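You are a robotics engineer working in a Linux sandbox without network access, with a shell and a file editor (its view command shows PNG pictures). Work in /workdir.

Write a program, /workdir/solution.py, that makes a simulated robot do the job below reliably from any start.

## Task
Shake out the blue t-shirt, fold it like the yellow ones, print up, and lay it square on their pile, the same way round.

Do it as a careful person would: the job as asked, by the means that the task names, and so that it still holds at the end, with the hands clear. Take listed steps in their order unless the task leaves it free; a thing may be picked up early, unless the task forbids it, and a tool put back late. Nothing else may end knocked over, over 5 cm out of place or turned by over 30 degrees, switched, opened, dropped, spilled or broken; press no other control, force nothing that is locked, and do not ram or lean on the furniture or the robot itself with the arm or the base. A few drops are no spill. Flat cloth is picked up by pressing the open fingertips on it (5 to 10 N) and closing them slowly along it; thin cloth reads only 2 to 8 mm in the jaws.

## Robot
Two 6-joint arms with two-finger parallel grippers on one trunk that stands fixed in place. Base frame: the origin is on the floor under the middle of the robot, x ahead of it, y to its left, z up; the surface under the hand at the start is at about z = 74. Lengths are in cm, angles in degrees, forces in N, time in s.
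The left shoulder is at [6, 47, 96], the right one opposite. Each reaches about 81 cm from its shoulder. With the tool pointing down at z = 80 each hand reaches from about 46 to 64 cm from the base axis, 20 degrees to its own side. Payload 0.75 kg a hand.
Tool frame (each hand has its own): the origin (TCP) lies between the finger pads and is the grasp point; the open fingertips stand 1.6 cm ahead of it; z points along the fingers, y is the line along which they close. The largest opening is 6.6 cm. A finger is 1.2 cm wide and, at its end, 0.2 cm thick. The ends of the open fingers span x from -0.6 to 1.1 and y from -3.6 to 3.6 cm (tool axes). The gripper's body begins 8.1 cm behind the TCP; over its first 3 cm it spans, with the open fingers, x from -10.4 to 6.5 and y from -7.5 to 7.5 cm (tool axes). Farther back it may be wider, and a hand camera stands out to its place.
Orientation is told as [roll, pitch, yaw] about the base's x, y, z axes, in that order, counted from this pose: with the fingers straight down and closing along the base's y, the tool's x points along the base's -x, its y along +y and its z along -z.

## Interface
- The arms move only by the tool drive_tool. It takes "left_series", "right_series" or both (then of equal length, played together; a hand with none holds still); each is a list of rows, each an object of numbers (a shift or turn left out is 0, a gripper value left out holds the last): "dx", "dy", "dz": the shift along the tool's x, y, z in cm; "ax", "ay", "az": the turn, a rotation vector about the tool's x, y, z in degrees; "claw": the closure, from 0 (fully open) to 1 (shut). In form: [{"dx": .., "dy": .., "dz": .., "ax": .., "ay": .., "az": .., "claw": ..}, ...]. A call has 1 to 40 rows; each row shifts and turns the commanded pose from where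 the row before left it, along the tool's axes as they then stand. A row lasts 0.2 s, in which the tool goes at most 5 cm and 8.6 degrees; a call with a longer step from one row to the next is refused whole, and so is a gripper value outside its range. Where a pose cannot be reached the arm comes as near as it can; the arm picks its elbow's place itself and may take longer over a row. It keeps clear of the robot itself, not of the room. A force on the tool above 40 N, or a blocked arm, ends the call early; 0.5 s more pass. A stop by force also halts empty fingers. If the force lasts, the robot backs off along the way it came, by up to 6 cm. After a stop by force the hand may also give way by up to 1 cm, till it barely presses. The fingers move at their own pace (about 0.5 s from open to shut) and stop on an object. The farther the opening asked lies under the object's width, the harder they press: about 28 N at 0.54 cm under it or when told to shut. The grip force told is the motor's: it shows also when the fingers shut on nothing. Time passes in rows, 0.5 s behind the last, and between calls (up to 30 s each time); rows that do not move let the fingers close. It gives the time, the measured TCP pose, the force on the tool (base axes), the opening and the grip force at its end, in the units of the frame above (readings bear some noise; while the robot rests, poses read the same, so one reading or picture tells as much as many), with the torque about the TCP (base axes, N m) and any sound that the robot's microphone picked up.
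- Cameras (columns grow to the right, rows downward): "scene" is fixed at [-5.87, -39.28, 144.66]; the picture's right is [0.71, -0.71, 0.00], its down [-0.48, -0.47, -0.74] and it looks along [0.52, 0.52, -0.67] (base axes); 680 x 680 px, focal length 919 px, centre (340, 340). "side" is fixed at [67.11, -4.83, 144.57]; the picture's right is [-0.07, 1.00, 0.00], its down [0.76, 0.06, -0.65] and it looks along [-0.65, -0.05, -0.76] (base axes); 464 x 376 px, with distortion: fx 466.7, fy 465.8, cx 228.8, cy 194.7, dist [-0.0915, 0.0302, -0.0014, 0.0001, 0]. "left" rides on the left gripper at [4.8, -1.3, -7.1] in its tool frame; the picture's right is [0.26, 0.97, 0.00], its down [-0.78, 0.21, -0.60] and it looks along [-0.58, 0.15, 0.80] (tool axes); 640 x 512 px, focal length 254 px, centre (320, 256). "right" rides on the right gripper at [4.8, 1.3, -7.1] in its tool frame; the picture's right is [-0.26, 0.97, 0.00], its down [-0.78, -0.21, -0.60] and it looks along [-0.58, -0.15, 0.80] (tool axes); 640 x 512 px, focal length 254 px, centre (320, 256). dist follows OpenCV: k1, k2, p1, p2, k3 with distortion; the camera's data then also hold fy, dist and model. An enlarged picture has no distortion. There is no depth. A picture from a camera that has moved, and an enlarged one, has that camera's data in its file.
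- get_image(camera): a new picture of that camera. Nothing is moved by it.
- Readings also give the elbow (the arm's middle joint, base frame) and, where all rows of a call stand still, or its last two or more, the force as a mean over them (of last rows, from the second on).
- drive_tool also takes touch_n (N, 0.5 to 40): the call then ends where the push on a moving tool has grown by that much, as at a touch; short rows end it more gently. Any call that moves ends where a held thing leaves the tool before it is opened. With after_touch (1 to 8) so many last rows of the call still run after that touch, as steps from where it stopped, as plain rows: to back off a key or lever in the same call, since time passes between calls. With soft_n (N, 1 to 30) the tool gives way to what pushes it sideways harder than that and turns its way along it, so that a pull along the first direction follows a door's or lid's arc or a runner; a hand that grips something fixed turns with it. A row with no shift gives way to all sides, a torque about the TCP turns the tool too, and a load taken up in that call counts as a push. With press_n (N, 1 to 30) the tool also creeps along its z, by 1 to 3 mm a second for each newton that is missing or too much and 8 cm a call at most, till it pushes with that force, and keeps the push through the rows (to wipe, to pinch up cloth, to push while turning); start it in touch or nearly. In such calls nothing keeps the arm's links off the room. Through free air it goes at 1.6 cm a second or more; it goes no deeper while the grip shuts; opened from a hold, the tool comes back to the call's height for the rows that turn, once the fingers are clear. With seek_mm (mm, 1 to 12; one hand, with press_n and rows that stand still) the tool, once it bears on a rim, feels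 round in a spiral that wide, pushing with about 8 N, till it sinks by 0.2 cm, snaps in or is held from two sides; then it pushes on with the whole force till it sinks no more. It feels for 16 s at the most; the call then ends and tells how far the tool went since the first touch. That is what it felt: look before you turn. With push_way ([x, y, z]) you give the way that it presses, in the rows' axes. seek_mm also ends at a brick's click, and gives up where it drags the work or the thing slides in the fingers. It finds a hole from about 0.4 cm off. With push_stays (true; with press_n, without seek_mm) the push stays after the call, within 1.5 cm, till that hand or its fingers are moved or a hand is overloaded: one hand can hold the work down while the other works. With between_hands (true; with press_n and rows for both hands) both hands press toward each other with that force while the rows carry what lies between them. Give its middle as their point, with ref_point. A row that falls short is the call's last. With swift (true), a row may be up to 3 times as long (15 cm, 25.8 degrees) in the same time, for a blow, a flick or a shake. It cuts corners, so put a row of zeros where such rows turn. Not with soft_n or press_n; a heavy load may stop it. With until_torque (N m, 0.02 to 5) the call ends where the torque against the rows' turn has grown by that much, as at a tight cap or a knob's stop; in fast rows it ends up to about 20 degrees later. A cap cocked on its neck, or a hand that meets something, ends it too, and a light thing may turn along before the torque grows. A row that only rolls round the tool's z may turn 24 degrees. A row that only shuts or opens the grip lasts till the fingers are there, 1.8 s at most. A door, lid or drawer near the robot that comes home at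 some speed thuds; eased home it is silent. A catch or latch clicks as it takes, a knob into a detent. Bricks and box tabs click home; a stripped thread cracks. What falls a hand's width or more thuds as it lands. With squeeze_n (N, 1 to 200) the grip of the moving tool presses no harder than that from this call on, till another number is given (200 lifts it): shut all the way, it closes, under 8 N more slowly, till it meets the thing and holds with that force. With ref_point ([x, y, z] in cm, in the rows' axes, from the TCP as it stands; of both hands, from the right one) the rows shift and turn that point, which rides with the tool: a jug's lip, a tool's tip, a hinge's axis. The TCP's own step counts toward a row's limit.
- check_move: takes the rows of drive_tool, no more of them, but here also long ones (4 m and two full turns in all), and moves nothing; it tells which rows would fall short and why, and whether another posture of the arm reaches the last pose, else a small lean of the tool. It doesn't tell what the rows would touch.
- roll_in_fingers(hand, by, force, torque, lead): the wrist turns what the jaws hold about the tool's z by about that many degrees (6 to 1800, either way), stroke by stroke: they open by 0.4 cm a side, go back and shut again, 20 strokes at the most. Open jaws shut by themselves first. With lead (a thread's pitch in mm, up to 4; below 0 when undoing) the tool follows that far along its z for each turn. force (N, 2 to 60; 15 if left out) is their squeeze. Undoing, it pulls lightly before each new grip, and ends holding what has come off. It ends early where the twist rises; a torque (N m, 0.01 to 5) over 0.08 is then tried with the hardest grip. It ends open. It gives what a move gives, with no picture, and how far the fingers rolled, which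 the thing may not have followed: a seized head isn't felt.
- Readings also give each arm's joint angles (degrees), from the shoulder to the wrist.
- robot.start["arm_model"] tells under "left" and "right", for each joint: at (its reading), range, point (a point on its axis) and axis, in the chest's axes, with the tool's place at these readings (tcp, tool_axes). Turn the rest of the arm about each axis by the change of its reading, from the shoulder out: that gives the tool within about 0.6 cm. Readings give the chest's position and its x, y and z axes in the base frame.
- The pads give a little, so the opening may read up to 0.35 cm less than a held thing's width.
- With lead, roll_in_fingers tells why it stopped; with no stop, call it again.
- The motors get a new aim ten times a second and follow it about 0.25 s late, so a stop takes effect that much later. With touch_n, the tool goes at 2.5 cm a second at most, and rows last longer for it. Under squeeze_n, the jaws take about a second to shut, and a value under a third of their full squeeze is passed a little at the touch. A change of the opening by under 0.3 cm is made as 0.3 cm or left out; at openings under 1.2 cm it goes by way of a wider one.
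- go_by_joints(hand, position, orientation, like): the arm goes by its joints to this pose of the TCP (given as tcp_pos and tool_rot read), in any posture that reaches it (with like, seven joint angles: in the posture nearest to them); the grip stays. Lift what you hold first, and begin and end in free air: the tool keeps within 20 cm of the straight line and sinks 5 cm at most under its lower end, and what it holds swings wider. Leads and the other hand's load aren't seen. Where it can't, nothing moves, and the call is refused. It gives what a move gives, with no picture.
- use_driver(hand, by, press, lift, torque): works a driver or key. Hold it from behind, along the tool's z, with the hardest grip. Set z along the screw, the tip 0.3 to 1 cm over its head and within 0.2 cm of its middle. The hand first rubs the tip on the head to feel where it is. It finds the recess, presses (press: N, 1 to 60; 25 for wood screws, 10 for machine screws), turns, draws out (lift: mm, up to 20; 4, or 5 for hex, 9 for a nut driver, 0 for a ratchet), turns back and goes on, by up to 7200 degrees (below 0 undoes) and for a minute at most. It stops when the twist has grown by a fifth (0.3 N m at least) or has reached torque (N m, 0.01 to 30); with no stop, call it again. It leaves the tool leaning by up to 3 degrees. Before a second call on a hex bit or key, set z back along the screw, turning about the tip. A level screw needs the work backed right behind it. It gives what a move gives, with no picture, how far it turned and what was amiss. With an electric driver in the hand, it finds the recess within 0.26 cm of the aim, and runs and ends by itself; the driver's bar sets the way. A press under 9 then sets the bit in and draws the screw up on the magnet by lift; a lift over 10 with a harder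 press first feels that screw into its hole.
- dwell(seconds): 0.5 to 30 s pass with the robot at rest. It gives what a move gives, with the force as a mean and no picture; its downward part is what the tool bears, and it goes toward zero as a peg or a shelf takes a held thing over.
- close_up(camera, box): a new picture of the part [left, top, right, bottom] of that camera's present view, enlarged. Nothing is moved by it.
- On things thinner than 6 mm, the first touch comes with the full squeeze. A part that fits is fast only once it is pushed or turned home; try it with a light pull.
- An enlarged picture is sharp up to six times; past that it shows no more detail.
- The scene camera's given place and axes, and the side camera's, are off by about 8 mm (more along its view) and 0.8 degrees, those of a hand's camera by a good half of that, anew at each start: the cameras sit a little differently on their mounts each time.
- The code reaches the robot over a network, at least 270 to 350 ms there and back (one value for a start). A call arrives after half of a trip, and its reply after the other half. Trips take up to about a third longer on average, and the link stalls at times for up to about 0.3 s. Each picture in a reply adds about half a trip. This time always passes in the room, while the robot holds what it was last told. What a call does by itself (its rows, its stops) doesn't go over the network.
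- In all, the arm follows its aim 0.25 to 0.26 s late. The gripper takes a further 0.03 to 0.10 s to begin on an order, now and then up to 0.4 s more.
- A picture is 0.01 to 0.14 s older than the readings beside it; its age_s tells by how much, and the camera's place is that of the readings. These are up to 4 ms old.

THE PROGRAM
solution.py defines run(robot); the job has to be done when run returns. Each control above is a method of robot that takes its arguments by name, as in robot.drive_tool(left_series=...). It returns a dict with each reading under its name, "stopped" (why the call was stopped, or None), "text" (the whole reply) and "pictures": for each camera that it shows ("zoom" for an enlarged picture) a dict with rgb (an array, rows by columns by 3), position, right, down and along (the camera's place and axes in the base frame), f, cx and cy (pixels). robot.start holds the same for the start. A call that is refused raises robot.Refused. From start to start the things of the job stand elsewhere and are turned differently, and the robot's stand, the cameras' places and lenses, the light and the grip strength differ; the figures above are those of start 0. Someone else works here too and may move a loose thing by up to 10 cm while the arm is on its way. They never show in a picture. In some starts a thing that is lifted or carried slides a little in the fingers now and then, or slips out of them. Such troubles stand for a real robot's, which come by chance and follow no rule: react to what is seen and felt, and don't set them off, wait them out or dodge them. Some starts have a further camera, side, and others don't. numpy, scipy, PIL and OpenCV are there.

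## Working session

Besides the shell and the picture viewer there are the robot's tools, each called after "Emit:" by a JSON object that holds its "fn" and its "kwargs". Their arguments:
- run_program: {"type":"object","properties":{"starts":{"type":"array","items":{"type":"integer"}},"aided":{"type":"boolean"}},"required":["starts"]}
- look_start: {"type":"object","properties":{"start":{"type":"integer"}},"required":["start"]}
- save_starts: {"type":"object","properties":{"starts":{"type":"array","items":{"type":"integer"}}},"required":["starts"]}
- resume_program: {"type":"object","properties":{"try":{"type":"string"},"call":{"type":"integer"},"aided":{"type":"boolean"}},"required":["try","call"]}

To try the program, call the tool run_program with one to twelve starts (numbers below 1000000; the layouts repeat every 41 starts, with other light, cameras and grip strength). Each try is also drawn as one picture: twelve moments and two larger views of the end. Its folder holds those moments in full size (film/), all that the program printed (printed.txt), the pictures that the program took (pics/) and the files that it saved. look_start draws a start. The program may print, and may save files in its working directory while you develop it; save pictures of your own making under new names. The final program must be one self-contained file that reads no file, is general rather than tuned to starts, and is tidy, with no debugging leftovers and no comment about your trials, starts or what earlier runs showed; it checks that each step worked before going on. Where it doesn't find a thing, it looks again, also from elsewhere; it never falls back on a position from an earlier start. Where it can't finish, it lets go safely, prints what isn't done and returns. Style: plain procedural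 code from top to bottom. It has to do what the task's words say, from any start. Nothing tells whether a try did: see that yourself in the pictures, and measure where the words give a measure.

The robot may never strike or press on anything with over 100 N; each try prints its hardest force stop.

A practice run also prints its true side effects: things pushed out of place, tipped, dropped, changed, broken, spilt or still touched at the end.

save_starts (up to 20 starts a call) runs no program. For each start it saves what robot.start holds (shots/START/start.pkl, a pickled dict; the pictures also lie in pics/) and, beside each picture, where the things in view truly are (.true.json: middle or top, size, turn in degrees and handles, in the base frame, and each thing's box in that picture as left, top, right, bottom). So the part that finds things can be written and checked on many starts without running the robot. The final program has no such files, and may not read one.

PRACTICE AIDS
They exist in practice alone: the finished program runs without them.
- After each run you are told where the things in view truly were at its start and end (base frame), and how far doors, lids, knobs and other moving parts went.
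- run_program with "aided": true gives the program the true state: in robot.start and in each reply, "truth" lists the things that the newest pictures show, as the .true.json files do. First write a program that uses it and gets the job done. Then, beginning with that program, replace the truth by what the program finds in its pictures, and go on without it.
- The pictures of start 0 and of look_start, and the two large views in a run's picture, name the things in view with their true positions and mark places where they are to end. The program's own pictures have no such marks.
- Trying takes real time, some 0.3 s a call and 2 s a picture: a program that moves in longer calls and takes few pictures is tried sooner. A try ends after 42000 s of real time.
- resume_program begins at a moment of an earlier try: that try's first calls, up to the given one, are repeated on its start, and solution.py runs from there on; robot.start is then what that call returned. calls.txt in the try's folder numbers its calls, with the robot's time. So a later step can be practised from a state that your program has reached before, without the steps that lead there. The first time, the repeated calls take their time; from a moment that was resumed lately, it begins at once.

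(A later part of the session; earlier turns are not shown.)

```bash
cd /workdir; cat src/a_head.py src/b_arm.py src/c_move.py
```

```text
"""Shake out the blue t-shirt, fold it like the yellow ones and lay it on their pile."""
import re
from copy import copy
from types import SimpleNamespace

import cv2
import numpy as np
from scipy import ndimage
from scipy.spatial import cKDTree
from scipy.spatial.transform import Rotation

HANDS = ("left", "right")
SIDE = {"left": 1, "right": -1}
OTHER = {"left": "right", "right": "left"}
TABLE = 74.0
UP = np.array([0.0, 0.0, 1.0])
TOOL_DOWN = np.diag([-1.0, 1.0, -1.0])
TIP = 1.6
JAW = 6.6
HELD = 0.08

S = SimpleNamespace()


class GiveUp(Exception):
    """The job cannot be carried on."""


class Mishap(Exception):
    """A step went wrong; the job goes on from what is seen."""


# ---------------------------------------------------------------- geometry

def norm(v):
    return float(np.linalg.norm(v))


def unit(v):
    return np.asarray(v, float) / max(norm(v), 1e-9)


def heading(degrees):
    return np.array([np.cos(np.radians(degrees)), np.sin(np.radians(degrees))])


def bearing(v):
    return float(np.degrees(np.arctan2(v[1], v[0])))


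def wrap(degrees, period=360.0):
    return (degrees + period / 2) % period - period / 2


def left_of(v):
    return np.array([-v[1], v[0]])


def turned(v, degrees):
    return np.asarray(v) * heading(degrees)[0] + left_of(v) * heading(degrees)[1]


def above(xy, height):
    return np.array([xy[0], xy[1], TABLE + height])


def turn(vector):
    return Rotation.from_rotvec(vector, degrees=True).as_matrix()


def tilted(frame, way, degrees):
    """A tool frame whose fingers are swung from pointing down toward this level way."""
    return turn(degrees * unit(np.cross([way[0], way[1], 0], UP))) @ frame


def turn_between(a, b):
    """Rotation vector, in a's axes, that turns frame a into frame b."""
    return Rotation.from_matrix(a.T @ b).as_rotvec(degrees=True)


def tool_axes(roll_pitch_yaw):
    return Rotation.from_euler("xyz", roll_pitch_yaw, degrees=True).as_matrix() @ TOOL_DOWN


# ---------------------------------------------------------------- arms

JOINTS = [0, 1, 3, 4, 5, 6]
ELBOW_SET = np.array([0, -11.3, 11.3, 0, 0, 0])
LIMITS = np.array([[-165, 165], [-98, 68.3], [28, 170], [-165, 165], [10, 119], [-166, 166]])


def read_arms(start):
    """Shoulder places and link lengths, from the arm model."""
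    S.shoulder, S.links = {}, {}
    for hand in HANDS:
        model = start["arm_model"][hand]
        chain = np.array([model["point"][1], model["point"][3], model["point"][5], model["tcp"]])
        S.shoulder[hand] = chain[0] + start["chest position"]
        S.links[hand] = np.linalg.norm(np.diff(chain, axis=0), axis=1)


def joint_axes(hand, q):
    """Each joint's axis and a point on it, then the TCP and the tool's axes."""
    sign = -SIDE[hand]
    axes = np.array([[0, 0, sign], [0, 1, 0], [0, 1, 0], [0, 0, sign], [0, 1, 0], [0, 0, sign]], float)
    upper, fore, tool = S.links[hand]
    place, frame, ways, points = S.shoulder[hand], np.eye(3), [], []
    for axis, angle, length in zip(axes, q - ELBOW_SET, (0, upper, fore, 0, 0, tool)):
        ways.append(frame @ axis)
        points.append(place)
        frame = frame @ turn(axis * angle)
        place = place + length * frame[:, 2]
    return np.array(ways), np.array(points), place, frame


def forward(hand, q):
    return joint_axes(hand, q)[2:]


def inverse(hand, place, frame):
    """Joint angles for a tool pose, elbow up; a wrist out of reach gives a straight arm."""
    upper, fore, tool = S.links[hand]
    wrist = place - tool * frame[:, 2] - S.shoulder[hand]
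    swing = np.arctan2(wrist[1], wrist[0])
    bend = np.arccos(np.clip((wrist @ wrist - upper ** 2 - fore ** 2) / (2 * upper * fore), -1, 1))
    rise = (np.arctan2(wrist[2], np.hypot(wrist[0], wrist[1]))
            + np.arctan2(fore * np.sin(bend), upper + fore * np.cos(bend)))
    hinge = np.array([-np.sin(swing), np.cos(swing), 0])
    along = np.cos(rise - bend) * np.array([np.cos(swing), np.sin(swing), 0]) + np.sin(rise - bend) * UP
    pitch_axis = unit(np.cross(along, frame[:, 2]))
    twist = np.arctan2(np.cross(hinge, pitch_axis) @ along, hinge @ pitch_axis)
    pitch = np.arccos(np.clip(along @ frame[:, 2], -1, 1))
    roll = np.arctan2(np.cross(pitch_axis, frame[:, 1]) @ frame[:, 2], pitch_axis @ frame[:, 1])
    sign = -SIDE[hand]
    return np.degrees([sign * swing, np.pi / 2 - rise, bend, sign * twist, pitch, sign * roll]) + ELBOW_SET


def motor_angles(hand, place, frame):
    return inverse(hand, place + S.nudge[hand], frame) - S.offset[hand][:6]


def reaches(hand, place, frame):
    q = motor_angles(hand, place, frame)
    return bool(np.all(q > LIMITS[:, 0]) and np.all(q < LIMITS[:, 1]))


def leaning(hand, place, frame, least=0.0):
    """The frame, leaned away from the shoulder by as little as it takes to reach the place."""
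    for lean in np.arange(least, 100.0, 1.5):
        leaned = tilted(frame, place - S.shoulder[hand], lean)
        if reaches(hand, place, leaned):
            return leaned
    return None


def read_joints(hand, reading=None):
    """Joint angles that give exactly the pose that was read."""
    reading = reading or S.reading
    return inverse(hand, np.array(reading[hand + "_tcp_pos"]), tool_axes(reading[hand + "_tool_rot"]))


def true_pose(hand):
    return forward(hand, read_joints(hand) + S.offset[hand][:6])


# ---------------------------------------------------------------- moving

SAG = 1.5


def pose(place=None, frame=None, gap=None):
    """What a hand is to reach: TCP, tool axes and opening. What is left out stays."""
    return place, frame, gap


def rows_for(legs):
    """Cut legs into steps of one row each. A leg holds a pose for one or both hands, and may
    give the least number of rows ("rows") and the longest step ("step")."""
    now, steps = dict(S.goal), []
    for leg in legs:
        ends = {hand: tuple(old if new is None else new for old, new in zip(now[hand], leg.get(hand, pose())))
                for hand in HANDS}
        step, count = leg.get("step", 4.6), leg.get("rows", 1)
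        turns = {hand: turn_between(now[hand][1], ends[hand][1]) for hand in HANDS}
        joints = {hand: [inverse(hand, *end[hand][:2]) for end in (now, ends)] for hand in HANDS}
        rolls = {hand: abs(joints[hand][1][5] - joints[hand][0][5]) for hand in HANDS}
        for hand in HANDS:
            angle = max(norm(turns[hand]), 0.8 * rolls[hand] * (rolls[hand] > 100))
            count = max(count, int(np.ceil(max(norm(ends[hand][0] - now[hand][0]) / step, angle / (1.7 * max(step, 4.6))))))
        for share in np.arange(1, count + 1) / count:
            steps.append({})
            for hand in HANDS:
                place = now[hand][0] + share * (ends[hand][0] - now[hand][0])
                frame = now[hand][1] @ turn(share * turns[hand])
                if max(norm(turns[hand]), rolls[hand]) > 100:
                    first, last = joints[hand]
                    frame = forward(hand, first + share * (last - first))[1]
                if not reaches(hand, place, frame):
                    frame = leaning(hand, place, frame)
                    if frame is None:
                        raise Mishap("the %s hand cannot reach %s" % (hand, place.round()))
                steps[-1][hand] = (place, frame, now[hand][2] + share * (ends[hand][2] - now[hand][2]))
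        now = dict(steps[-1])
    return steps


def motor_rows(steps, limit):
    """The rows that drive_tool takes, each with its goal, the command that it leads to and the steps done by then."""
    aim, rows = dict(S.aim), []
    for number, step in enumerate(steps):
        ends = {hand: forward(hand, motor_angles(hand, *step[hand][:2])) for hand in HANDS}
        parts = int(np.ceil(max(max(norm(ends[hand][0] - aim[hand][0]) / 4.98,
                                    norm(turn_between(aim[hand][1], ends[hand][1])) / 8.58, 1e-6)
                                for hand in HANDS) / limit))
        for left in range(parts, 0, -1):
            row = {}
            for hand in HANDS:
                place, frame = aim[hand]
                shift, twist = (ends[hand][0] - place) / left, turn_between(frame, ends[hand][1]) / left
                values = [*(frame.T @ shift), *twist, np.clip(1 - step[hand][2] / JAW, 0, 1)]
                row[hand] = dict(zip(("dx", "dy", "dz", "ax", "ay", "az", "claw"), np.round(values, 5).tolist()))
                aim[hand] = (place + shift, frame @ turn(twist))
            rows.append(SimpleNamespace(values=row, goal=step, aim=dict(aim), done=number + (left == 1)))
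    return rows


def move(*legs, swift=False):
    """Play the legs. Raises Mishap if an arm is stopped or a hand loses the cloth."""
    hands = [hand for hand in HANDS if any(hand in leg for leg in legs)]
    steps = rows_for(legs)
    for _ in range(8):
        rows = motor_rows(steps, 3 if swift else 1)[:40]
        series = {hand + "_series": [row.values[hand] for row in rows] for hand in hands}
        S.reading = S.robot.drive_tool(**series, swift=swift)
        stop = S.reading["stopped"] or ""
        stop_row = re.search(r"row (\d+).*left the tool", stop)
        last = rows[int(stop_row.group(1)) - 1] if stop_row else rows[-1]
        astray = not stop and any(norm(true_pose(hand)[0] + SAG * UP - last.goal[hand][0]) > 5.0 for hand in hands)
        for hand in hands:
            S.goal[hand], S.aim[hand] = last.goal[hand], last.aim[hand]
            S.adrift[hand] |= bool(stop or astray or "out of reach" in S.reading["text"])
            if stop or astray:
                S.goal[hand], S.aim[hand] = (*true_pose(hand), last.goal[hand][2]), forward(hand, read_joints(hand))
        trace("move", len(rows), S.reading["text"][:400] * astray, reading=True)
        if any(width(hand) < HELD for hand in S.holding):
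            raise Mishap("the cloth slipped out")
        if astray or stop and not stop_row:
            raise Mishap(stop or "an arm fell short")
        steps = steps[max(last.done - bool(stop), 0):]
        if not steps:
            return
    raise Mishap("the arms keep stopping")


def anchor(hand):
    """Go to the present goal by joints, so that the command is known exactly again."""
    S.nudge[hand], S.adrift[hand] = np.zeros(3), False
    goal = rows_for([{hand: pose()}])[-1][hand]
    aim = forward(hand, motor_angles(hand, *goal[:2]))
    angles = Rotation.from_matrix(aim[1] @ TOOL_DOWN).as_euler("xyz", degrees=True)
    S.reading = S.robot.go_by_joints(hand=hand, position=aim[0].tolist(), orientation=angles.tolist(),
                                     like=list(S.reading[hand + "_joint angles"]))
    S.goal[hand], S.aim[hand] = goal, aim
    trace("anchor", hand, reading=True)


def trim(hands):
    """Add to the command what the soft joints have left the hands short of, sideways."""
    for hand in hands:
        short = (S.goal[hand][0] - true_pose(hand)[0]) * [1, 1, 0]
        S.nudge[hand] = np.clip(S.nudge[hand] + 0.8 * short, -1.2, 1.2)


def width(hand):
    return S.reading[hand + "_grip_width"]


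def snap(hand):
    view = as_view(hand, S.robot.get_image(camera=hand)["pictures"][hand], S.reading)
    trace("snap", hand, view=view)
    return view


def wake(robot):
    S.robot, S.reading = robot, robot.start
    read_arms(robot.start)
    S.offset = {hand: np.zeros(len(OFFSET_SPREAD)) for hand in HANDS}
    S.goal = {hand: (*true_pose(hand), JAW) for hand in HANDS}
    S.aim = {hand: S.goal[hand][:2] for hand in HANDS}
    S.nudge = {hand: np.zeros(3) for hand in HANDS}
    S.adrift = {hand: True for hand in HANDS}
    S.holding, S.released, S.laid = {}, [], None
    S.pile, S.home, S.load = None, None, 0.0


def upright(hand, place, yaw, lean=0.0):
    """An open hand at this place, as nearly upright as it can be; yaw is told for the left hand."""
    place = np.array(place, float)
    return pose(place, leaning(hand, place, tool_axes([0, 0, yaw * SIDE[hand]]), lean), JAW)
```

```bash
cd /workdir; cat src/d_cal.py src/e_see.py
```

```text
# ---------------------------------------------------------------- cameras

OFFSET_SPREAD = np.array([1.2, 0.5, 0.5, 2.5, 2.0, 2.5, 0.4, 0.4, 0.4, 0.35, 0.35, 0.35])


def as_view(hand, picture, reading):
    """A hand's picture with its camera's place in the tool's axes and the joint angles."""
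    place, frame = np.array(reading[hand + "_tcp_pos"]), tool_axes(reading[hand + "_tool_rot"])
    u, _, v = np.linalg.svd(np.array([picture["right"], picture["down"], picture["along"]]).T)
    return SimpleNamespace(hand=hand, rgb=picture["rgb"], q=read_joints(hand, reading), f=picture["f"],
                           centre=np.array([picture["cx"], picture["cy"]]) - 0.5,
                           mount=frame.T @ (picture["position"] - place), mount_axes=frame.T @ u @ v)


def camera_pose(view, offset=None):
    offset = S.offset[view.hand] if offset is None else offset
    place, frame = forward(view.hand, view.q + offset[:6])
    return place + frame @ (view.mount + offset[9:]), frame @ turn(offset[6:9]) @ view.mount_axes


def find_fingers(views):
    """Pixels that stay dark in all of a hand's views are its own open fingers."""
    brightest = np.max([cv2.blur(v.rgb.astype(np.float32), (3, 3)).max(2) for v in views], axis=0)
    dark = cv2.morphologyEx((brightest < 0.62 * np.median(brightest[:150])).astype(np.uint8),
                            cv2.MORPH_OPEN, np.ones((3, 3)))
    labels = ndimage.label(dark)[0]
    rim = np.r_[labels[-1], labels[250:, 0], labels[250:, -1]]
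    return cv2.dilate(np.isin(labels, rim[rim > 0]).astype(np.uint8), np.ones((9, 9))) > 0


def match_views(views):
    """Pairs of rays to the same feature: the views' numbers and the rays in the cameras' axes."""
    sift, found = cv2.SIFT_create(contrastThreshold=0.015), []
    for view in views:
        gray = cv2.cvtColor(np.ascontiguousarray(view.rgb), cv2.COLOR_RGB2GRAY)
        keys, marks = sift.detectAndCompute(gray, (~S.fingers[view.hand]).astype(np.uint8))
        pixels = np.array([key.pt for key in keys]) - 0.25
        found.append(((pixels - view.centre) / view.f, np.sqrt(marks / marks.sum(1)[:, None])))
    pairs = []
    for i, (spots_i, marks_i) in enumerate(found):
        for j, (spots_j, marks_j) in enumerate(found[:i]):
            unlike = 2 - 2 * marks_i @ marks_j.T
            best, second = np.partition(unlike, 1, axis=1)[:, :2].T
            partner = unlike.argmin(1)
            sure = (best < 0.55 * second) & (unlike.argmin(0)[partner] == np.arange(len(partner)))
            a, b = spots_i[sure], spots_j[partner[sure]]
            if len(a) < 12:
                continue
            agree = cv2.findEssentialMat(a, b, np.eye(3), cv2.RANSAC, 0.999, 1.0 / views[i].f)[1]
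            if agree is not None and agree.sum() >= 10:
                pairs += [(i, j, *unit([*p, 1]), *unit([*r, 1])) for p, r, ok in zip(a, b, agree) if ok]
    pairs = np.array(pairs).reshape(-1, 8)
    return pairs[:, 0].astype(int), pairs[:, 1].astype(int), pairs[:, 2:5], pairs[:, 5:]


def calibrate(views):
    """Fit the joints' zero errors and the cameras' mounts, so that matched rays meet, and
    those that meet near the table's top meet on it. Returns whether the fit is good."""
    S.fingers = {hand: find_fingers([v for v in views if v.hand == hand]) for hand in HANDS}
    first, second, rays_a, rays_b = match_views(views)

    def misses(x):
        offsets = dict(zip(HANDS, x.reshape(2, -1) * OFFSET_SPREAD))
        places, frames = map(np.array, zip(*[camera_pose(v, offsets[v.hand]) for v in views]))
        a = np.einsum("nij,nj->ni", frames[first], rays_a)
        b = np.einsum("nij,nj->ni", frames[second], rays_b)
        span = places[first] - places[second]
        across_a, across_b = np.cross(span, a), np.cross(span, b)
        skew = (across_a * b).sum(1) / np.sqrt((across_a ** 2 + across_b ** 2).sum(1) + 1e-9)
        crossing = np.cross(a, b)
        sine = np.linalg.norm(crossing, axis=1) + 1e-9
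        depth = -(across_b * crossing).sum(1) / sine ** 2
        return skew * views[0].f, places[first] + depth[:, None] * a, sine

    x = np.zeros(2 * len(OFFSET_SPREAD))
    for tolerance in (12.0, 12.0, 4.0, 4.0, 1.5, 1.5, 0.6, 0.6, 0.6, 0.6):
        skew, points, sine = misses(x)
        on_table = ((sine > 0.2) & (np.abs(points[:, 2] - TABLE) < 1.0) & (tolerance < 1)
                    & (np.abs(points[:, 0] - 60) < 35) & (np.abs(points[:, 1]) < 50))
        errors = []
        for nudge in np.vstack([0 * x, 1e-3 * np.eye(len(x))]):
            skew, points, _ = misses(x + nudge)
            errors.append(np.r_[skew, 1.5 * (points[on_table, 2] - TABLE)])
        error, slope = errors[0], (np.array(errors[1:]) - errors[0]).T / 1e-3
        weighed = slope.T / (1 + (error / tolerance) ** 2) / 0.6 ** 2
        x -= np.linalg.solve(weighed @ slope + np.eye(len(x)), weighed @ error + x)
    S.offset = dict(zip(HANDS, x.reshape(2, -1) * OFFSET_SPREAD))
    fits = np.abs(misses(x)[0]) < 0.7
    trace("calibration", len(first), fits.mean(), on_table.sum(), np.median(points[on_table, 2]), S.offset)
    return fits.sum() > 300 and fits.mean() > 0.6


# ---------------------------------------------------------------- seeing

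SCALE = 5
ORIGIN = np.array([8.0, -70.0])
GRID = ORIGIN + np.stack(np.mgrid[:85 * SCALE, :135 * SCALE], axis=-1) / SCALE
UNSEEN, BLUE, YELLOW, RED, GREEN, WOOD = range(6)
BODY_WIDTH, SHIRT_LENGTH, PRINT_PLACE = 32.0, 43.5, 25.4


def disc(radius):
    size = 2 * int(round(radius * SCALE)) + 1
    return cv2.getStructuringElement(cv2.MORPH_ELLIPSE, (size, size))


def grown(mask, by):
    return cv2.morphologyEx(mask.astype(np.uint8), cv2.MORPH_DILATE if by > 0 else cv2.MORPH_ERODE, disc(abs(by))) > 0


def area(mask):
    return mask.sum() / SCALE ** 2


def largest(mask):
    labels, count = ndimage.label(mask)
    return labels == 1 + np.bincount(labels.ravel())[1:].argmax() if count else mask


def value_at(chart, points):
    return ndimage.map_coordinates(chart.astype(np.float32), np.moveaxis((points - ORIGIN) * SCALE, -1, 0), order=1)


def colours(view):
    """Each pixel's colour class. Grey and dark pixels may be the robot itself, and tell nothing."""
    r, g, b = np.moveaxis(cv2.GaussianBlur(view.rgb.astype(np.float32) + 1, (0, 0), 0.7), 2, 0)
    cold, fresh = (b - r) / (b + r), (g - r) / (g + r)
    blue = cv2.morphologyEx(((cold > 0.1) & (b - r > 12)).astype(np.uint8), cv2.MORPH_OPEN, np.ones((2, 2)))
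    blue = (cv2.dilate(blue, np.ones((3, 3))) > 0) & (cold > -0.1)
    warm = (cold < -0.42) & (r > 60) | (cold < -0.2) & (r > 140)
    hue = fresh - 0.48 * cold
    hue -= np.median(hue[warm & (np.abs(hue) < 0.05)]) if (warm & (np.abs(hue) < 0.05)).any() else 0.0
    yellow = warm & np.where(r < 250, (hue > 0.06) & (cold < -0.3), (hue > 0.06) & (b < np.where(g > 190, 0.52, 0.43) * g))
    green = (fresh > 0.04) & (cold < -0.08) & (g > 80)
    return np.select([S.fingers[view.hand], blue, green, warm & (hue < -0.085), yellow, warm],
                     [UNSEEN, BLUE, GREEN, RED, YELLOW, WOOD], UNSEEN).astype(np.uint8)


def from_above(view, picture, height):
    """A picture as it falls on the level plane at this height over the table."""
    place, axes = camera_pose(view)
    rays = ((GRID - place[:2]) @ axes[:2] + (TABLE + height - place[2]) * axes[2]).astype(np.float32)
    pixels = (view.f * rays[..., :2] / np.maximum(rays[..., 2:], 1e-3) + view.centre).astype(np.float32)
    return cv2.remap(picture, np.clip(pixels, -9, 9999), None, cv2.INTER_NEAREST)


def classes_at(view, height):
    if not hasattr(view, "classes"):
        view.classes = colours(view)
    return from_above(view, view.classes, height)


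def slant(view):
    """By how many degrees the view of each place is off the vertical."""
    place = camera_pose(view)[0]
    return np.degrees(np.arctan2(np.linalg.norm(GRID - place[:2], axis=2), place[2] - TABLE))


def hull_of(mask):
    corners = cv2.convexHull(cv2.findNonZero(mask.astype(np.uint8)))
    return cv2.fillConvexPoly(np.zeros(mask.shape, np.uint8), corners, 1) > 0


def blue_with_print(chart):
    """The blue cloth in one view, with the print that it carries."""
    cloth = grown(grown(chart == BLUE, -0.2), 0.2)
    labels = ndimage.label(grown(grown(chart == RED, -0.4), 0.6) | (chart == GREEN))[0]
    for label in np.unique(labels[grown(cloth, 0.6)]):
        rim = chart[grown(labels == label, 0.8) & (labels != label)]
        if label and (rim == BLUE).sum() > max(0.25 * (rim != UNSEEN).sum(), (rim == YELLOW).sum()):
            cloth |= grown(labels == label, -0.2)
    return ndimage.binary_fill_holes(grown(grown(cloth, 0.6), -0.6))


def steepest(views, seen, leeway):
    """For each view, the places that it shows about as steeply as the best view does."""
    slants = np.where(seen, [slant(view) for view in views], 999.0)
    return slants < np.minimum(slants.min(0) + leeway, 70.0)


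def find_shirt(views, height):
    """The blue shirt as the steepest views agree on it, or None."""
    charts = np.array([classes_at(view, height) for view in views])
    cloths = np.array([blue_with_print(chart) for chart in charts])
    counts = steepest(views, cloths | (charts != UNSEEN), 9.0)
    cloth = (counts & cloths).any(0) & ~(counts & ~cloths).any(0)
    cloth = ndimage.binary_fill_holes(largest(grown(grown(cloth, -0.4), 0.4)))
    ink = grown(grown(cloth & (counts & (charts == RED)).any(0), -0.4), 0.4)
    return shape_of(cloth, ink) if area(cloth) > 80 else None


def outline(mask):
    """The mask's border as points a quarter of a centimetre apart, anticlockwise."""
    border = max(cv2.findContours(mask.astype(np.uint8), cv2.RETR_EXTERNAL, cv2.CHAIN_APPROX_NONE)[0], key=len)
    points = ndimage.gaussian_filter1d(ORIGIN + border[::-1, 0, ::-1] / SCALE, 1.0, axis=0, mode="wrap")
    if (points[:, 0] * np.roll(points[:, 1], -1) - points[:, 1] * np.roll(points[:, 0], -1)).sum() < 0:
        points = points[::-1]
    way = np.r_[0, np.cumsum(np.linalg.norm(np.diff(points, axis=0), axis=1))]
    return np.stack([np.interp(np.arange(0, way[-1], 0.25), way, column) for column in points.T], axis=1)


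def shape_of(mask, ink):
    """A mask with its outline, the outline's normals and how much of a disc round each point is cloth."""
    points, kernel = outline(mask), disc(3.0).astype(np.float32)
    tangents = np.roll(points, -3, axis=0) - np.roll(points, 3, axis=0)
    normals = tangents[:, ::-1] * [1, -1] / (np.linalg.norm(tangents, axis=1, keepdims=True) + 1e-9)
    shares = value_at(cv2.filter2D(mask.astype(np.float32), -1, kernel / kernel.sum()), points)
    return SimpleNamespace(mask=mask, ink=ink, points=points, normals=normals, middle=GRID[mask].mean(0),
                           shares=ndimage.gaussian_filter1d(shares, 1.0, mode="wrap"))


def corner_at(shape, index):
    """A point of the outline with the way out of the cloth."""
    place, cloth = shape.points[index], GRID[shape.mask]
    out = unit(place - cloth[np.linalg.norm(cloth - place, axis=1) < 3.0].mean(0))
    return SimpleNamespace(place=place, out=out, share=shape.shares[index], index=index)


def find_corners(shape):
    sharpest = shape.shares == ndimage.minimum_filter1d(shape.shares, 21, mode="wrap")
    return [corner_at(shape, index) for index in np.flatnonzero(sharpest & (shape.shares < 0.44))]


def straight_edge(shape, out, among):
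    """The longest straight stretch of the outline that faces about this way, or None."""
    best = np.zeros(len(shape.points), bool)
    for angle in bearing(out) + np.arange(-25, 26):
        facing, depth = among & (shape.normals @ heading(angle) > 0.75), shape.points @ heading(angle)
        lines = facing & (np.abs(depth - depth[facing][::3, None]) < 0.4)
        if len(lines) and lines.sum(1).max() > best.sum():
            best = lines[lines.sum(1).argmax()]
    if best.sum() < 12:
        return None
    middle = shape.points[best].mean(0)
    normal = np.linalg.svd(shape.points[best] - middle, full_matrices=False)[2][1]
    return SimpleNamespace(middle=middle, out=normal * np.sign(normal @ out))


def find_hem(shape):
    """The end of the shirt that fits the lower part of a flat body, or None: its middle, the way to the collar
    and its corners, left and right as seen from above."""
    def summed(cloth, wide, long, before):
        return cv2.boxFilter(cloth, -1, (2 * wide, 2 * long), anchor=(wide, 2 * before), normalize=False,
                             borderType=cv2.BORDER_CONSTANT)

    steps, fits = np.arange(-45, 45, 0.5), []
    for angle in range(0, 360, 3):
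        up = heading(angle)
        places = shape.middle + steps[:, None, None] * up + steps[None, :, None] * left_of(up)
        cloth = value_at(shape.mask, places) / 4
        for wide in (28, 30, 32):
            misfit = wide * 13 - 2 * summed(cloth, wide, 13, 0) + summed(cloth, wide + 8, 17, 4)
            fits.append((float(misfit.min()), wide, angle, *places.reshape(-1, 2)[misfit.argmin()]))
    misfit, wide, angle, *middle = min(fits)
    trace("hem", misfit, angle, np.array(middle))
    if misfit > 31 or area(shape.mask) < 700:
        return None
    up, corners = heading(angle), []
    for out in (left_of(up), -left_of(up)):
        near = np.linalg.norm(shape.points - middle - out * wide / 2, axis=1) < 8.0
        corners.append(corner_at(shape, int((shape.points @ unit(out - up) - 6.0 * shape.shares + 99 * near).argmax())))
    return SimpleNamespace(middle=np.array(middle), up=up, corners=corners)


def lie_of(shirt):
    """How the shirt lies, if it is smooth and print up with its hem near the robot, else None: the hem's middle,
    the ways to the collar and to the left, its length and the sides that are not yet folded."""
    lower = shirt.points[:, 0] < shirt.points[:, 0].min() + 23
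    edges = {hand: straight_edge(shirt, heading(90 * SIDE[hand]), lower) for hand in HANDS}
    end = straight_edge(shirt, heading(180), lower)
    if not (all(edges.values()) and end and area(shirt.ink) > 50):
        return None
    ink = GRID[shirt.ink].mean(0)
    halves = {hand: (edge.middle - ink) @ edge.out for hand, edge in edges.items()}
    spread = [hand for hand in HANDS if abs(halves[hand] - BODY_WIDTH / 2) < 2.0]
    up = unit(-end.out - sum(SIDE[hand] * left_of(edges[hand].out) for hand in spread or HANDS))
    hem = ink + ((end.middle - ink) @ up) * up
    length = ((shirt.points - hem) @ up).max()
    folded = [hand for hand in HANDS if 5.0 < halves[hand] < 10.5
              and (SIDE[hand] * (shirt.points - hem) @ left_of(up)).max() < halves[hand] + 5.5]
    trace("lie", hem, bearing(up), "halves", np.array(list(halves.values())), "length", length, "ink", norm(ink - hem), spread, folded)
    if (len(spread + folded) < 2 or abs(norm(ink - hem) - PRINT_PLACE) > 2.5
            or abs(length - SHIRT_LENGTH) > (1.6 if len(spread) == 2 else 3.5)):
        return None
    return SimpleNamespace(hem=hem, up=up, across=left_of(up), length=length, spread=spread)


def ends_of(shirt, point, way):
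    """Where a line enters the shirt and where it leaves it."""
    points = point + np.arange(-50, 50, 0.2)[:, None] * way
    return points[value_at(shirt.mask, points) > 0.5][[0, -1]]


def has_moved(shirt, views):
    """Whether these views show bare table where the shirt was, or a shirt that was spread beyond its outline."""
    charts = np.array([np.where(slant(view) < 55, classes_at(view, 0.3), UNSEEN) for view in views])
    bare, covered = area((charts == WOOD) & grown(shirt.mask, -1.0)), area((charts == BLUE) & ~grown(shirt.mask, 1.5))
    trace("moved", bare, covered)
    return bare > 6 or covered > 10 and lie_of(shirt) is not None


def yellow_at(views, height):
    """The yellow shirts' outline at this height and the print within it."""
    charts = np.array([classes_at(view, height) for view in views])
    counts = steepest(views, charts != UNSEEN, 18.0)
    yellow = largest(grown(grown((counts & (charts == YELLOW)).sum(0) > 0.6 * counts.sum(0), -0.4), 0.4))
    if area(yellow) < 150:
        return yellow, yellow & False
    return hull_of(yellow), hull_of(yellow) & ((counts & (charts == RED)).sum(0) > 0.5 * counts.sum(0))


def box_of(mask, about):
    """The rectangle round a mask: its middle, its size and that of its axes which is nearest to `about`."""
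    points = GRID[mask]

    def bounds(angle, rest):
        return np.percentile(points @ np.array([heading(angle), heading(angle + 90)]).T, [rest, 100 - rest], axis=0)

    angle = min(bearing(about) + np.arange(-45, 45, 0.5), key=lambda angle: np.diff(bounds(angle, 1.0), axis=0).prod())
    up, (low, high) = heading(angle), bounds(angle, 0.4)
    axes = np.array([up, left_of(up)])
    return SimpleNamespace(middle=(low + high) / 2 @ axes, up=up, length=high[0] - low[0] + 0.3,
                           width=high[1] - low[1] + 0.3)


def pile_height(views):
    """The height at which the views agree best on the yellow shirts' print, or None."""
    mask, ink = yellow_at(views, 4.0)
    if area(ink) < 10:
        return None
    heights, spread = np.arange(1.5, 9.0, 0.5), []
    for height in heights:
        charts = np.array([classes_at(view, height)[grown(ink, 3.0) & grown(mask, -2.0)] for view in views])
        spread.append(((charts == RED).sum(0) * (charts == YELLOW).sum(0)).sum())
    return float(heights[np.argmin(spread)])


def find_pile(views, height):
    """The pile's middle, the way its collars point and its size, or None."""
    mask, ink = yellow_at(views, height - 0.8)
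    if area(ink) < 10:
        return None
    pile = box_of(mask, GRID[mask].mean(0) - GRID[ink].mean(0))
    pile.height = height
    return pile


def find_clutter(views):
    """Where red things other than the shirts lie on the table."""
    charts = np.array([classes_at(view, 2.0) for view in views])
    shirts = grown(((charts == BLUE) | (charts == YELLOW)).sum(0) > 0.4 * (charts != UNSEEN).sum(0), 2.0)
    red = ((charts == RED).sum(0) >= 2) & ((charts == RED).sum(0) > (charts == WOOD).sum(0))
    red &= ~ndimage.binary_fill_holes(shirts) & (GRID[..., 0] > 24) & (GRID[..., 1] > -56) & (GRID[..., 1] < 0)
    return grown(grown(grown(red, 1.6), -2.0), 1.2)
```

```bash
cd /workdir; cat src/f_grip.py src/g_look.py
```

```text
# ---------------------------------------------------------------- gripping

BODY = np.array([[x, y * side, z] for side in (-1, 1) for x, y, z in
                 [(3.5, 7.5, -8.1), (-3.5, 7.5, -8.1), (6.5, 3.0, -6.0), (-10.4, 3.0, -8.1), (0.0, 6.5, -4.0),
                  (0.0, 3.5, -4.0), (-7.0, 3.0, -8.1), (4.0, 4.0, -22.0), (-4.0, 4.0, -22.0)]])
STAND_FRONT, STAND_TOP = 18.0, 84.0
PRESS = 0.5


def outside(box, points):
    """How far points lie outside a rectangle."""
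    offsets = np.abs((np.asarray(points) - box.middle) @ np.array([box.up, left_of(box.up)]).T)
    return (offsets - [box.length / 2, box.width / 2]).max(-1)


def corners_of(box):
    return np.array([box.middle + (a * box.length * box.up + b * box.width * left_of(box.up)) / 2
                     for a in (-1, 1) for b in (-1, 1)])


def floor_at(spot):
    """The height at which fingertips come to bear on cloth at this spot."""
    return S.pile.height + 0.8 if outside(S.pile, spot) < 0 else 0.0


def body_clear(place, frame):
    """Whether the gripper's body keeps off the table, the pile and the robot's own stand."""
    points = place + BODY @ frame.T
    floor = TABLE + np.where(outside(S.pile, points[:, :2]) < 1.5, S.pile.height + S.load + 0.8, 1.5)
    return bool(np.all(points[:, 2] > np.where(points[:, 0] < STAND_FRONT + 1.0, STAND_TOP + 1.5, floor)))


def fingers_clear(place, frame, gap):
    points = place + np.array([[x, side * (gap / 2 + out), z] for side in (-1, 1) for x in (-0.6, 1.1)
                               for out, z in ((0.3, TIP), (1.2, -1.5))]) @ frame.T
    return bool(np.all((outside(S.pile, points[:, :2]) > 0.8) | (points[:, 2] > TABLE + S.pile.height)))


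def grips_on(hand, spot, way, slack, gap, swing=0.0, to=()):
    """The grips on this spot that close about along `way` with both fingertips level, and that
    leave the wrist free to turn by `swing` on its way `to` further places."""
    outward, grips = [bearing(np.subtract(place, S.shoulder[hand][:2])) for place in (spot, *to)], []
    for off in range(-slack, slack + 1, 10):
        for yaw in (bearing(way) + off - 90, bearing(way) + off + 90):
            roll = wrap(yaw - outward[0])
            strain = max([abs(roll)] + [abs(roll + swing + outward[0] - later) for later in outward[1:]])
            for lean in range(-42, 43, 3) if strain < 146 else ():
                frame = tool_axes([0, lean, yaw])
                place = above(spot, floor_at(spot)) - TIP * frame[:, 2]
                if (body_clear(place, frame) and fingers_clear(place, frame, gap) and reaches(hand, place, frame)
                        and reaches(hand, place + 6 * UP, frame)):
                    grips.append(SimpleNamespace(spot=spot, way=turned(way, off), yaw=yaw, frame=frame, gap=gap,
                                                 cost=abs(lean) + 0.6 * abs(off) + 0.1 * strain))
    return grips


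def plan_grips(wishes, slack, gap, swing=0.0, to=None):
    """The easiest grips for both hands that keep them apart, or None. Each hand's wishes are
    spots with a way to close along, the best first."""
    options = [next(filter(None, (grips_on(hand, spot, way, slack, gap, swing, to[hand] if to else ())
                                  for spot, way in wishes[hand])), None) for hand in HANDS]
    if None in options:
        return None
    between = np.r_[options[0][0].spot - options[1][0].spot, 0]
    bulges = [[(-side * (BODY - [0, 0, TIP]) @ grip.frame.T @ unit(between)).max() for grip in grips]
              for side, grips in zip((1, -1), options)]
    costs = np.add.outer(*[[grip.cost for grip in grips] for grips in options])
    costs[np.add.outer(*bulges) > norm(between) - 3.5] = np.inf
    best = np.unravel_index(costs.argmin(), costs.shape)
    return {hand: grips[index] for hand, grips, index in zip(HANDS, options, best)} if costs[best] < np.inf else None


def tips_at(hand, place, frame, gap=None, strict=True):
    """The pose that has the middle between the fingertips at this place, leaning if it must."""
    for lean in sorted(np.arange(-30, 100.0, 1.5), key=abs):
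        leaned = tilted(frame, place - S.shoulder[hand], lean)
        if reaches(hand, place - TIP * leaned[:, 2], leaned):
            return pose(place - TIP * leaned[:, 2], leaned, gap)
    if strict:
        raise Mishap("the %s hand cannot reach %s" % (hand, place.round()))
    return None


def holding_at(places, swing=0.0, trail=(0.0, 0.0), **more):
    """A leg that takes the held spots to these places, the hands turned by `swing` since the grip.
    Hands that are near each other keep their lean; their fingers trail by the vector `trail`, in degrees."""
    leg, near = {}, norm(np.subtract(places["left"], places["right"])) < 25
    for hand, grip in S.holding.items():
        frame = turn(swing * UP) @ (grip.frame if near else tool_axes([0, 0, grip.yaw]))
        for rise in np.arange(0, 4.1, 0.5):
            leg[hand] = tips_at(hand, places[hand] + rise * UP, tilted(frame, trail, norm(trail)), strict=rise == 4)
            if leg[hand] and body_clear(*leg[hand][:2]):
                break
    return leg | more


def pinch(shirt, grips, edge=False):
    """Press the open fingertips on the cloth and close them slowly. At an edge, the inner finger
    keeps its place while the outer one closes along the table."""
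    middle = np.mean([grip.spot for grip in grips.values()], axis=0)

    def leg(height, shut=0.0, apart=0.0, **more):
        poses = {}
        for hand, grip in grips.items():
            spot = grip.spot - edge * shut * grip.gap / 2 * grip.way
            spot = spot + max(0.0, apart - norm(grip.spot - middle)) * unit(grip.spot - middle)
            poses[hand] = tips_at(hand, above(spot, floor_at(grip.spot) + height), grip.frame, grip.gap * (1 - shut))
        return poses | more

    trace("pinch", [(g.spot.round(1), round(g.yaw), round(np.degrees(np.arccos(min(1, -g.frame[2, 2]))))) for g in grips.values()])
    move(leg(18.0, apart=15.0), leg(10.0))
    if len(grips) == 2 and has_moved(shirt, [snap(hand) for hand in grips]):
        raise Mishap("the shirt has been moved")
    move(leg(3.5))
    trim(grips)
    move(leg(0.7), leg(-PRESS), leg(-PRESS))
    move(leg(0.1 - PRESS, 1.0, rows=4 if edge else 6), leg(0.3 - PRESS, 1.0))
    S.holding = {hand: grip for hand, grip in grips.items() if width(hand) > HELD}
    if len(S.holding) < len(grips):
        raise Mishap("the pinch missed")


def let_go(way=(0.0, 0.0)):
    """Open the hands that are shut, draw them off the cloth along this way and lift them clear."""
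    hands, S.holding = [hand for hand in HANDS if S.goal[hand][2] < JAW], {}
    if not hands:
        return
    way, places = np.r_[way, 0], {hand: S.goal[hand][0] for hand in HANDS}
    between = (places["left"] - places["right"]) * [1, 1, 0]
    apart = unit(between) * (norm(between) < 25)
    S.released = [places[hand][:2] for hand in hands]
    move({hand: pose(places[hand] + 0.4 * UP + 0.4 * way, None, 3.0) for hand in hands} | {"rows": 2},
         {hand: pose(places[hand] + 1.5 * UP + 1.2 * way) for hand in hands} | {"rows": 2},
         {hand: pose(places[hand] + 5 * UP + 2.0 * way + 0.5 * SIDE[hand] * apart) for hand in hands},
         {hand: pose(np.r_[(places[hand] + 6 * SIDE[hand] * apart)[:2], max(places[hand][2] + 5, 97.0)], None, JAW)
          for hand in hands})
    S.nudge = {hand: np.zeros(3) for hand in HANDS}


# ---------------------------------------------------------------- looking

SURVEY = [(33, 25, 117, -20), (40, 35, 118, -90), (45, 22, 110, -150), (50, 22, 108, -70), (50, 18, 95, 0),
          (36, 19, 106, 25)]
LOAD = 3.0
LOOKS = [{"left": (33, 12, 116), "right": (33, -18, 116)}, {"left": (56, 13, 112), "right": (56, -16, 112)}]


def aside(hand):
    """A leg that takes this hand out of the other one's way."""
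    return {hand: upright(hand, (34, 32 * SIDE[hand], 108), 60)}


def look_round(rise=0.0):
    views = []
    for x, y, z, yaw in SURVEY:
        move({hand: upright(hand, (x, y * SIDE[hand], z + rise), yaw) for hand in HANDS})
        views += [snap(hand) for hand in HANDS]
    return views


def look_down():
    views = []
    for places in sorted(LOOKS, key=lambda places: norm(places["left"] - S.goal["left"][0])):
        move({hand: upright(hand, places[hand], 60, 20) for hand in HANDS})
        views += [snap(hand) for hand in HANDS]
    return views


def look_at_pile():
    """Two views by the left hand from straight over the pile, turned against each other."""
    views, outward = [], bearing(S.pile.middle - S.shoulder["left"][:2])
    for yaw in (outward + 135, outward + 75):
        frame = tool_axes([0, 16, yaw])
        camera = above(S.pile.middle, S.pile.height + 37)
        move({"left": tips_at("left", camera - frame @ [4.8, -1.3, -7.1 - TIP], frame, JAW)} | aside("right"))
        views.append(snap("left"))
    return views


def survey():
    """Calibrate on views from all sides, and find the pile and whatever else is in the way."""
    for rise in (0.0, 4.0, -3.0):
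        views = look_round(rise) + look_down()
        agreed = calibrate(views)
        S.goal = {hand: (*forward(hand, inverse(hand, *S.aim[hand]) + S.offset[hand][:6]), JAW) for hand in HANDS}
        height = agreed and pile_height(views)
        S.pile = height and find_pile(views, height)
        if S.pile:
            clutter = find_clutter(views)
            S.right_bound = GRID[clutter][:, 1].max() if clutter.any() else -50.0
            trace("pile", S.pile.middle, bearing(S.pile.up), S.pile.height, S.pile.length, S.pile.width, S.right_bound)
            return
    raise GiveUp("the pile of yellow shirts is not to be seen")


def share_on_pile(shirt):
    return area(shirt.mask & (outside(S.pile, GRID) < 0)) / area(shirt.mask)


def see_shirt():
    for look in (look_down, look_round):
        views = look()
        shirt = find_shirt(views, 0.3)
        if shirt and share_on_pile(shirt) > 0.5:
            shirt = find_shirt(views, S.pile.height + 1.0)
        if shirt:
            S.load = LOAD * (share_on_pile(shirt) > 0.05)
            trace("seen", area(shirt.mask), area(shirt.ink), shirt=shirt, views=views)
            return shirt
    raise Mishap("the blue shirt is not to be seen")


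def see_pile():
    """Bring the pile's place up to date by the shirt on top of it. Returns whether that was seen."""
    for look in (look_at_pile, look_down):
        views = look()
        blue = S.load and find_shirt(views, S.pile.height + 1.0)
        for top in (blue and box_of(blue.mask, S.pile.up), find_pile(views, S.pile.height)):
            if top and max(abs(top.length - S.pile.length), abs(top.width - S.pile.width)) < 4.0:
                S.pile.middle, S.pile.up = top.middle, top.up
                trace("pile", top.middle, bearing(top.up), top.length, top.width)
                return True
    return False


# ---------------------------------------------------------------- sliding the pile

PUSH_SKEW, PUSH_TURN, PILE_RADIUS = 24, 2.6, 11.5


def left_bound():
    return corners_of(S.pile)[:, 1].min()


def pile_at(middle, up):
    return SimpleNamespace(**vars(S.pile) | {"middle": np.array(middle), "up": up})


def miss(pile, goal):
    """How far a pile stands from its goal; six degrees count as a centimetre."""
    return float(np.hypot(norm(goal.middle - pile.middle), wrap(bearing(goal.up) - bearing(pile.up)) / 6))


def plan_push(goal, side):
    """The push toward the goal, at the angle `side` to the collars, with the left hand's open fingertips low on
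    the pile: the hand's poses and the pile as it will then stand. None if that push is of no use or out of reach.
    At the collars' end, the lower shirts jut out."""
    pile, inward, shift = S.pile, turned(S.pile.up, side), goal.middle - S.pile.middle
    deep, wide = (pile.width, pile.length) if side % 180 else (pile.length, pile.width)
    most = PUSH_TURN * max(shift @ inward, 0) + 3
    angle = np.clip(wrap(bearing(goal.up) - bearing(pile.up)), -most, most)
    way = turned(inward, angle / 2)
    if shift @ way < 0.6:
        return None
    skew = np.clip(wrap(bearing(shift) - bearing(way)), -PUSH_SKEW, PUSH_SKEW)
    shift = shift @ way / heading(skew)[0] * turned(way, skew)
    along = -deep / 2 * np.tan(np.radians(skew)) - PILE_RADIUS ** 2 * np.radians(angle) / max(norm(shift), 3.0)
    contact = np.clip(along, 5.0 - wide / 2, wide / 2 - 5.0) * left_of(inward)
    jut = 1.7 if side == 180 else 0.0
    stops = [(0.0, 4.2, 20.0), (0.0, 3.6, pile.height + S.load + 3), (0.0, 3.4, 0.8), (0.0, 1.8 + jut / 2, 0.8),
             (0.0, 0.2 + jut, 0.8)]
    stops += [(share, jut - 0.7, 0.8) for share in (0.25, 0.5, 0.75, 1.0)] + [(1.0, 3.0, 1.2), (1.0, 4.0, 20.0)]
    for lean in (20, 14, 8, 0, -8, -16) if side else (20, 14):
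        for flip in (0, 180):
            poses = []
            for share, back, height in stops:
                place = (pile.middle + share * turned(shift, (share - 1) * angle / 2)
                         + turned(contact - (deep / 2 + back) * inward, share * angle))
                frame = turn(UP * share * angle) @ tilted(tool_axes([0, 0, bearing(inward) + flip]), inward, lean)
                poses.append((above(place, height) - TIP * frame[:, 2], frame))
            if (all(reaches("left", *stop) for stop in poses[1:-1]) and all(body_clear(*stop) for stop in poses[1:5])
                    and abs(inverse("left", *poses[2])[5]) < 125):
                return SimpleNamespace(poses=poses, pile=pile_at(pile.middle + shift, turned(pile.up, angle)))
    return None


def choose_push(goal, sides):
    """The push that brings the pile nearest to the goal. If none helps much, the first leg of a zigzag."""
    pushes = filter(None, (plan_push(goal, side) for side in sides))
    push = min(pushes, key=lambda push: miss(push.pile, goal), default=None)
    if push and miss(push.pile, goal) < 0.72 * miss(S.pile, goal):
        return push
    ahead, sign = goal.middle[0] - S.pile.middle[0], 1 if S.pile.middle[1] < 30 else -1
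    turning = S.pile.middle + [ahead / 2, sign * np.clip(1.3 * abs(ahead), 5, 9)]
    return 90 in sides and (plan_push(pile_at(turning, unit(S.pile.up + goal.up)), 90 * sign) or push)


def slide_pile(goal, is_there, sides=(90, -90, 180, 0)):
    """Push the pile toward the goal, looking after each push, till it is there. Returns whether it is."""
    for _ in range(5):
        push = not is_there() and choose_push(goal, sides)
        if not push:
            break
        trace("push", goal.middle, bearing(goal.up), "to", push.pile.middle, bearing(push.pile.up), push.poses[2][1][:, 2])
        S.home = S.home or copy(S.pile)
        legs = [{"left": pose(*stop, JAW)} for stop in push.poses]
        move(legs[0] | aside("right"), legs[1])
        trim(["left"])
        move(*[leg | {"step": 1.5} for leg in legs[2:-1]], legs[-1])
        S.pile, S.nudge["left"] = push.pile, np.zeros(3)
        see_pile()
    return is_there()


def put_pile_back():
    """Slide the pile back to where it stood. Returns whether it is back."""
    return not S.home or slide_pile(S.home, lambda: miss(S.pile, S.home) < 2.7) or miss(S.pile, S.home) < 4.5
```

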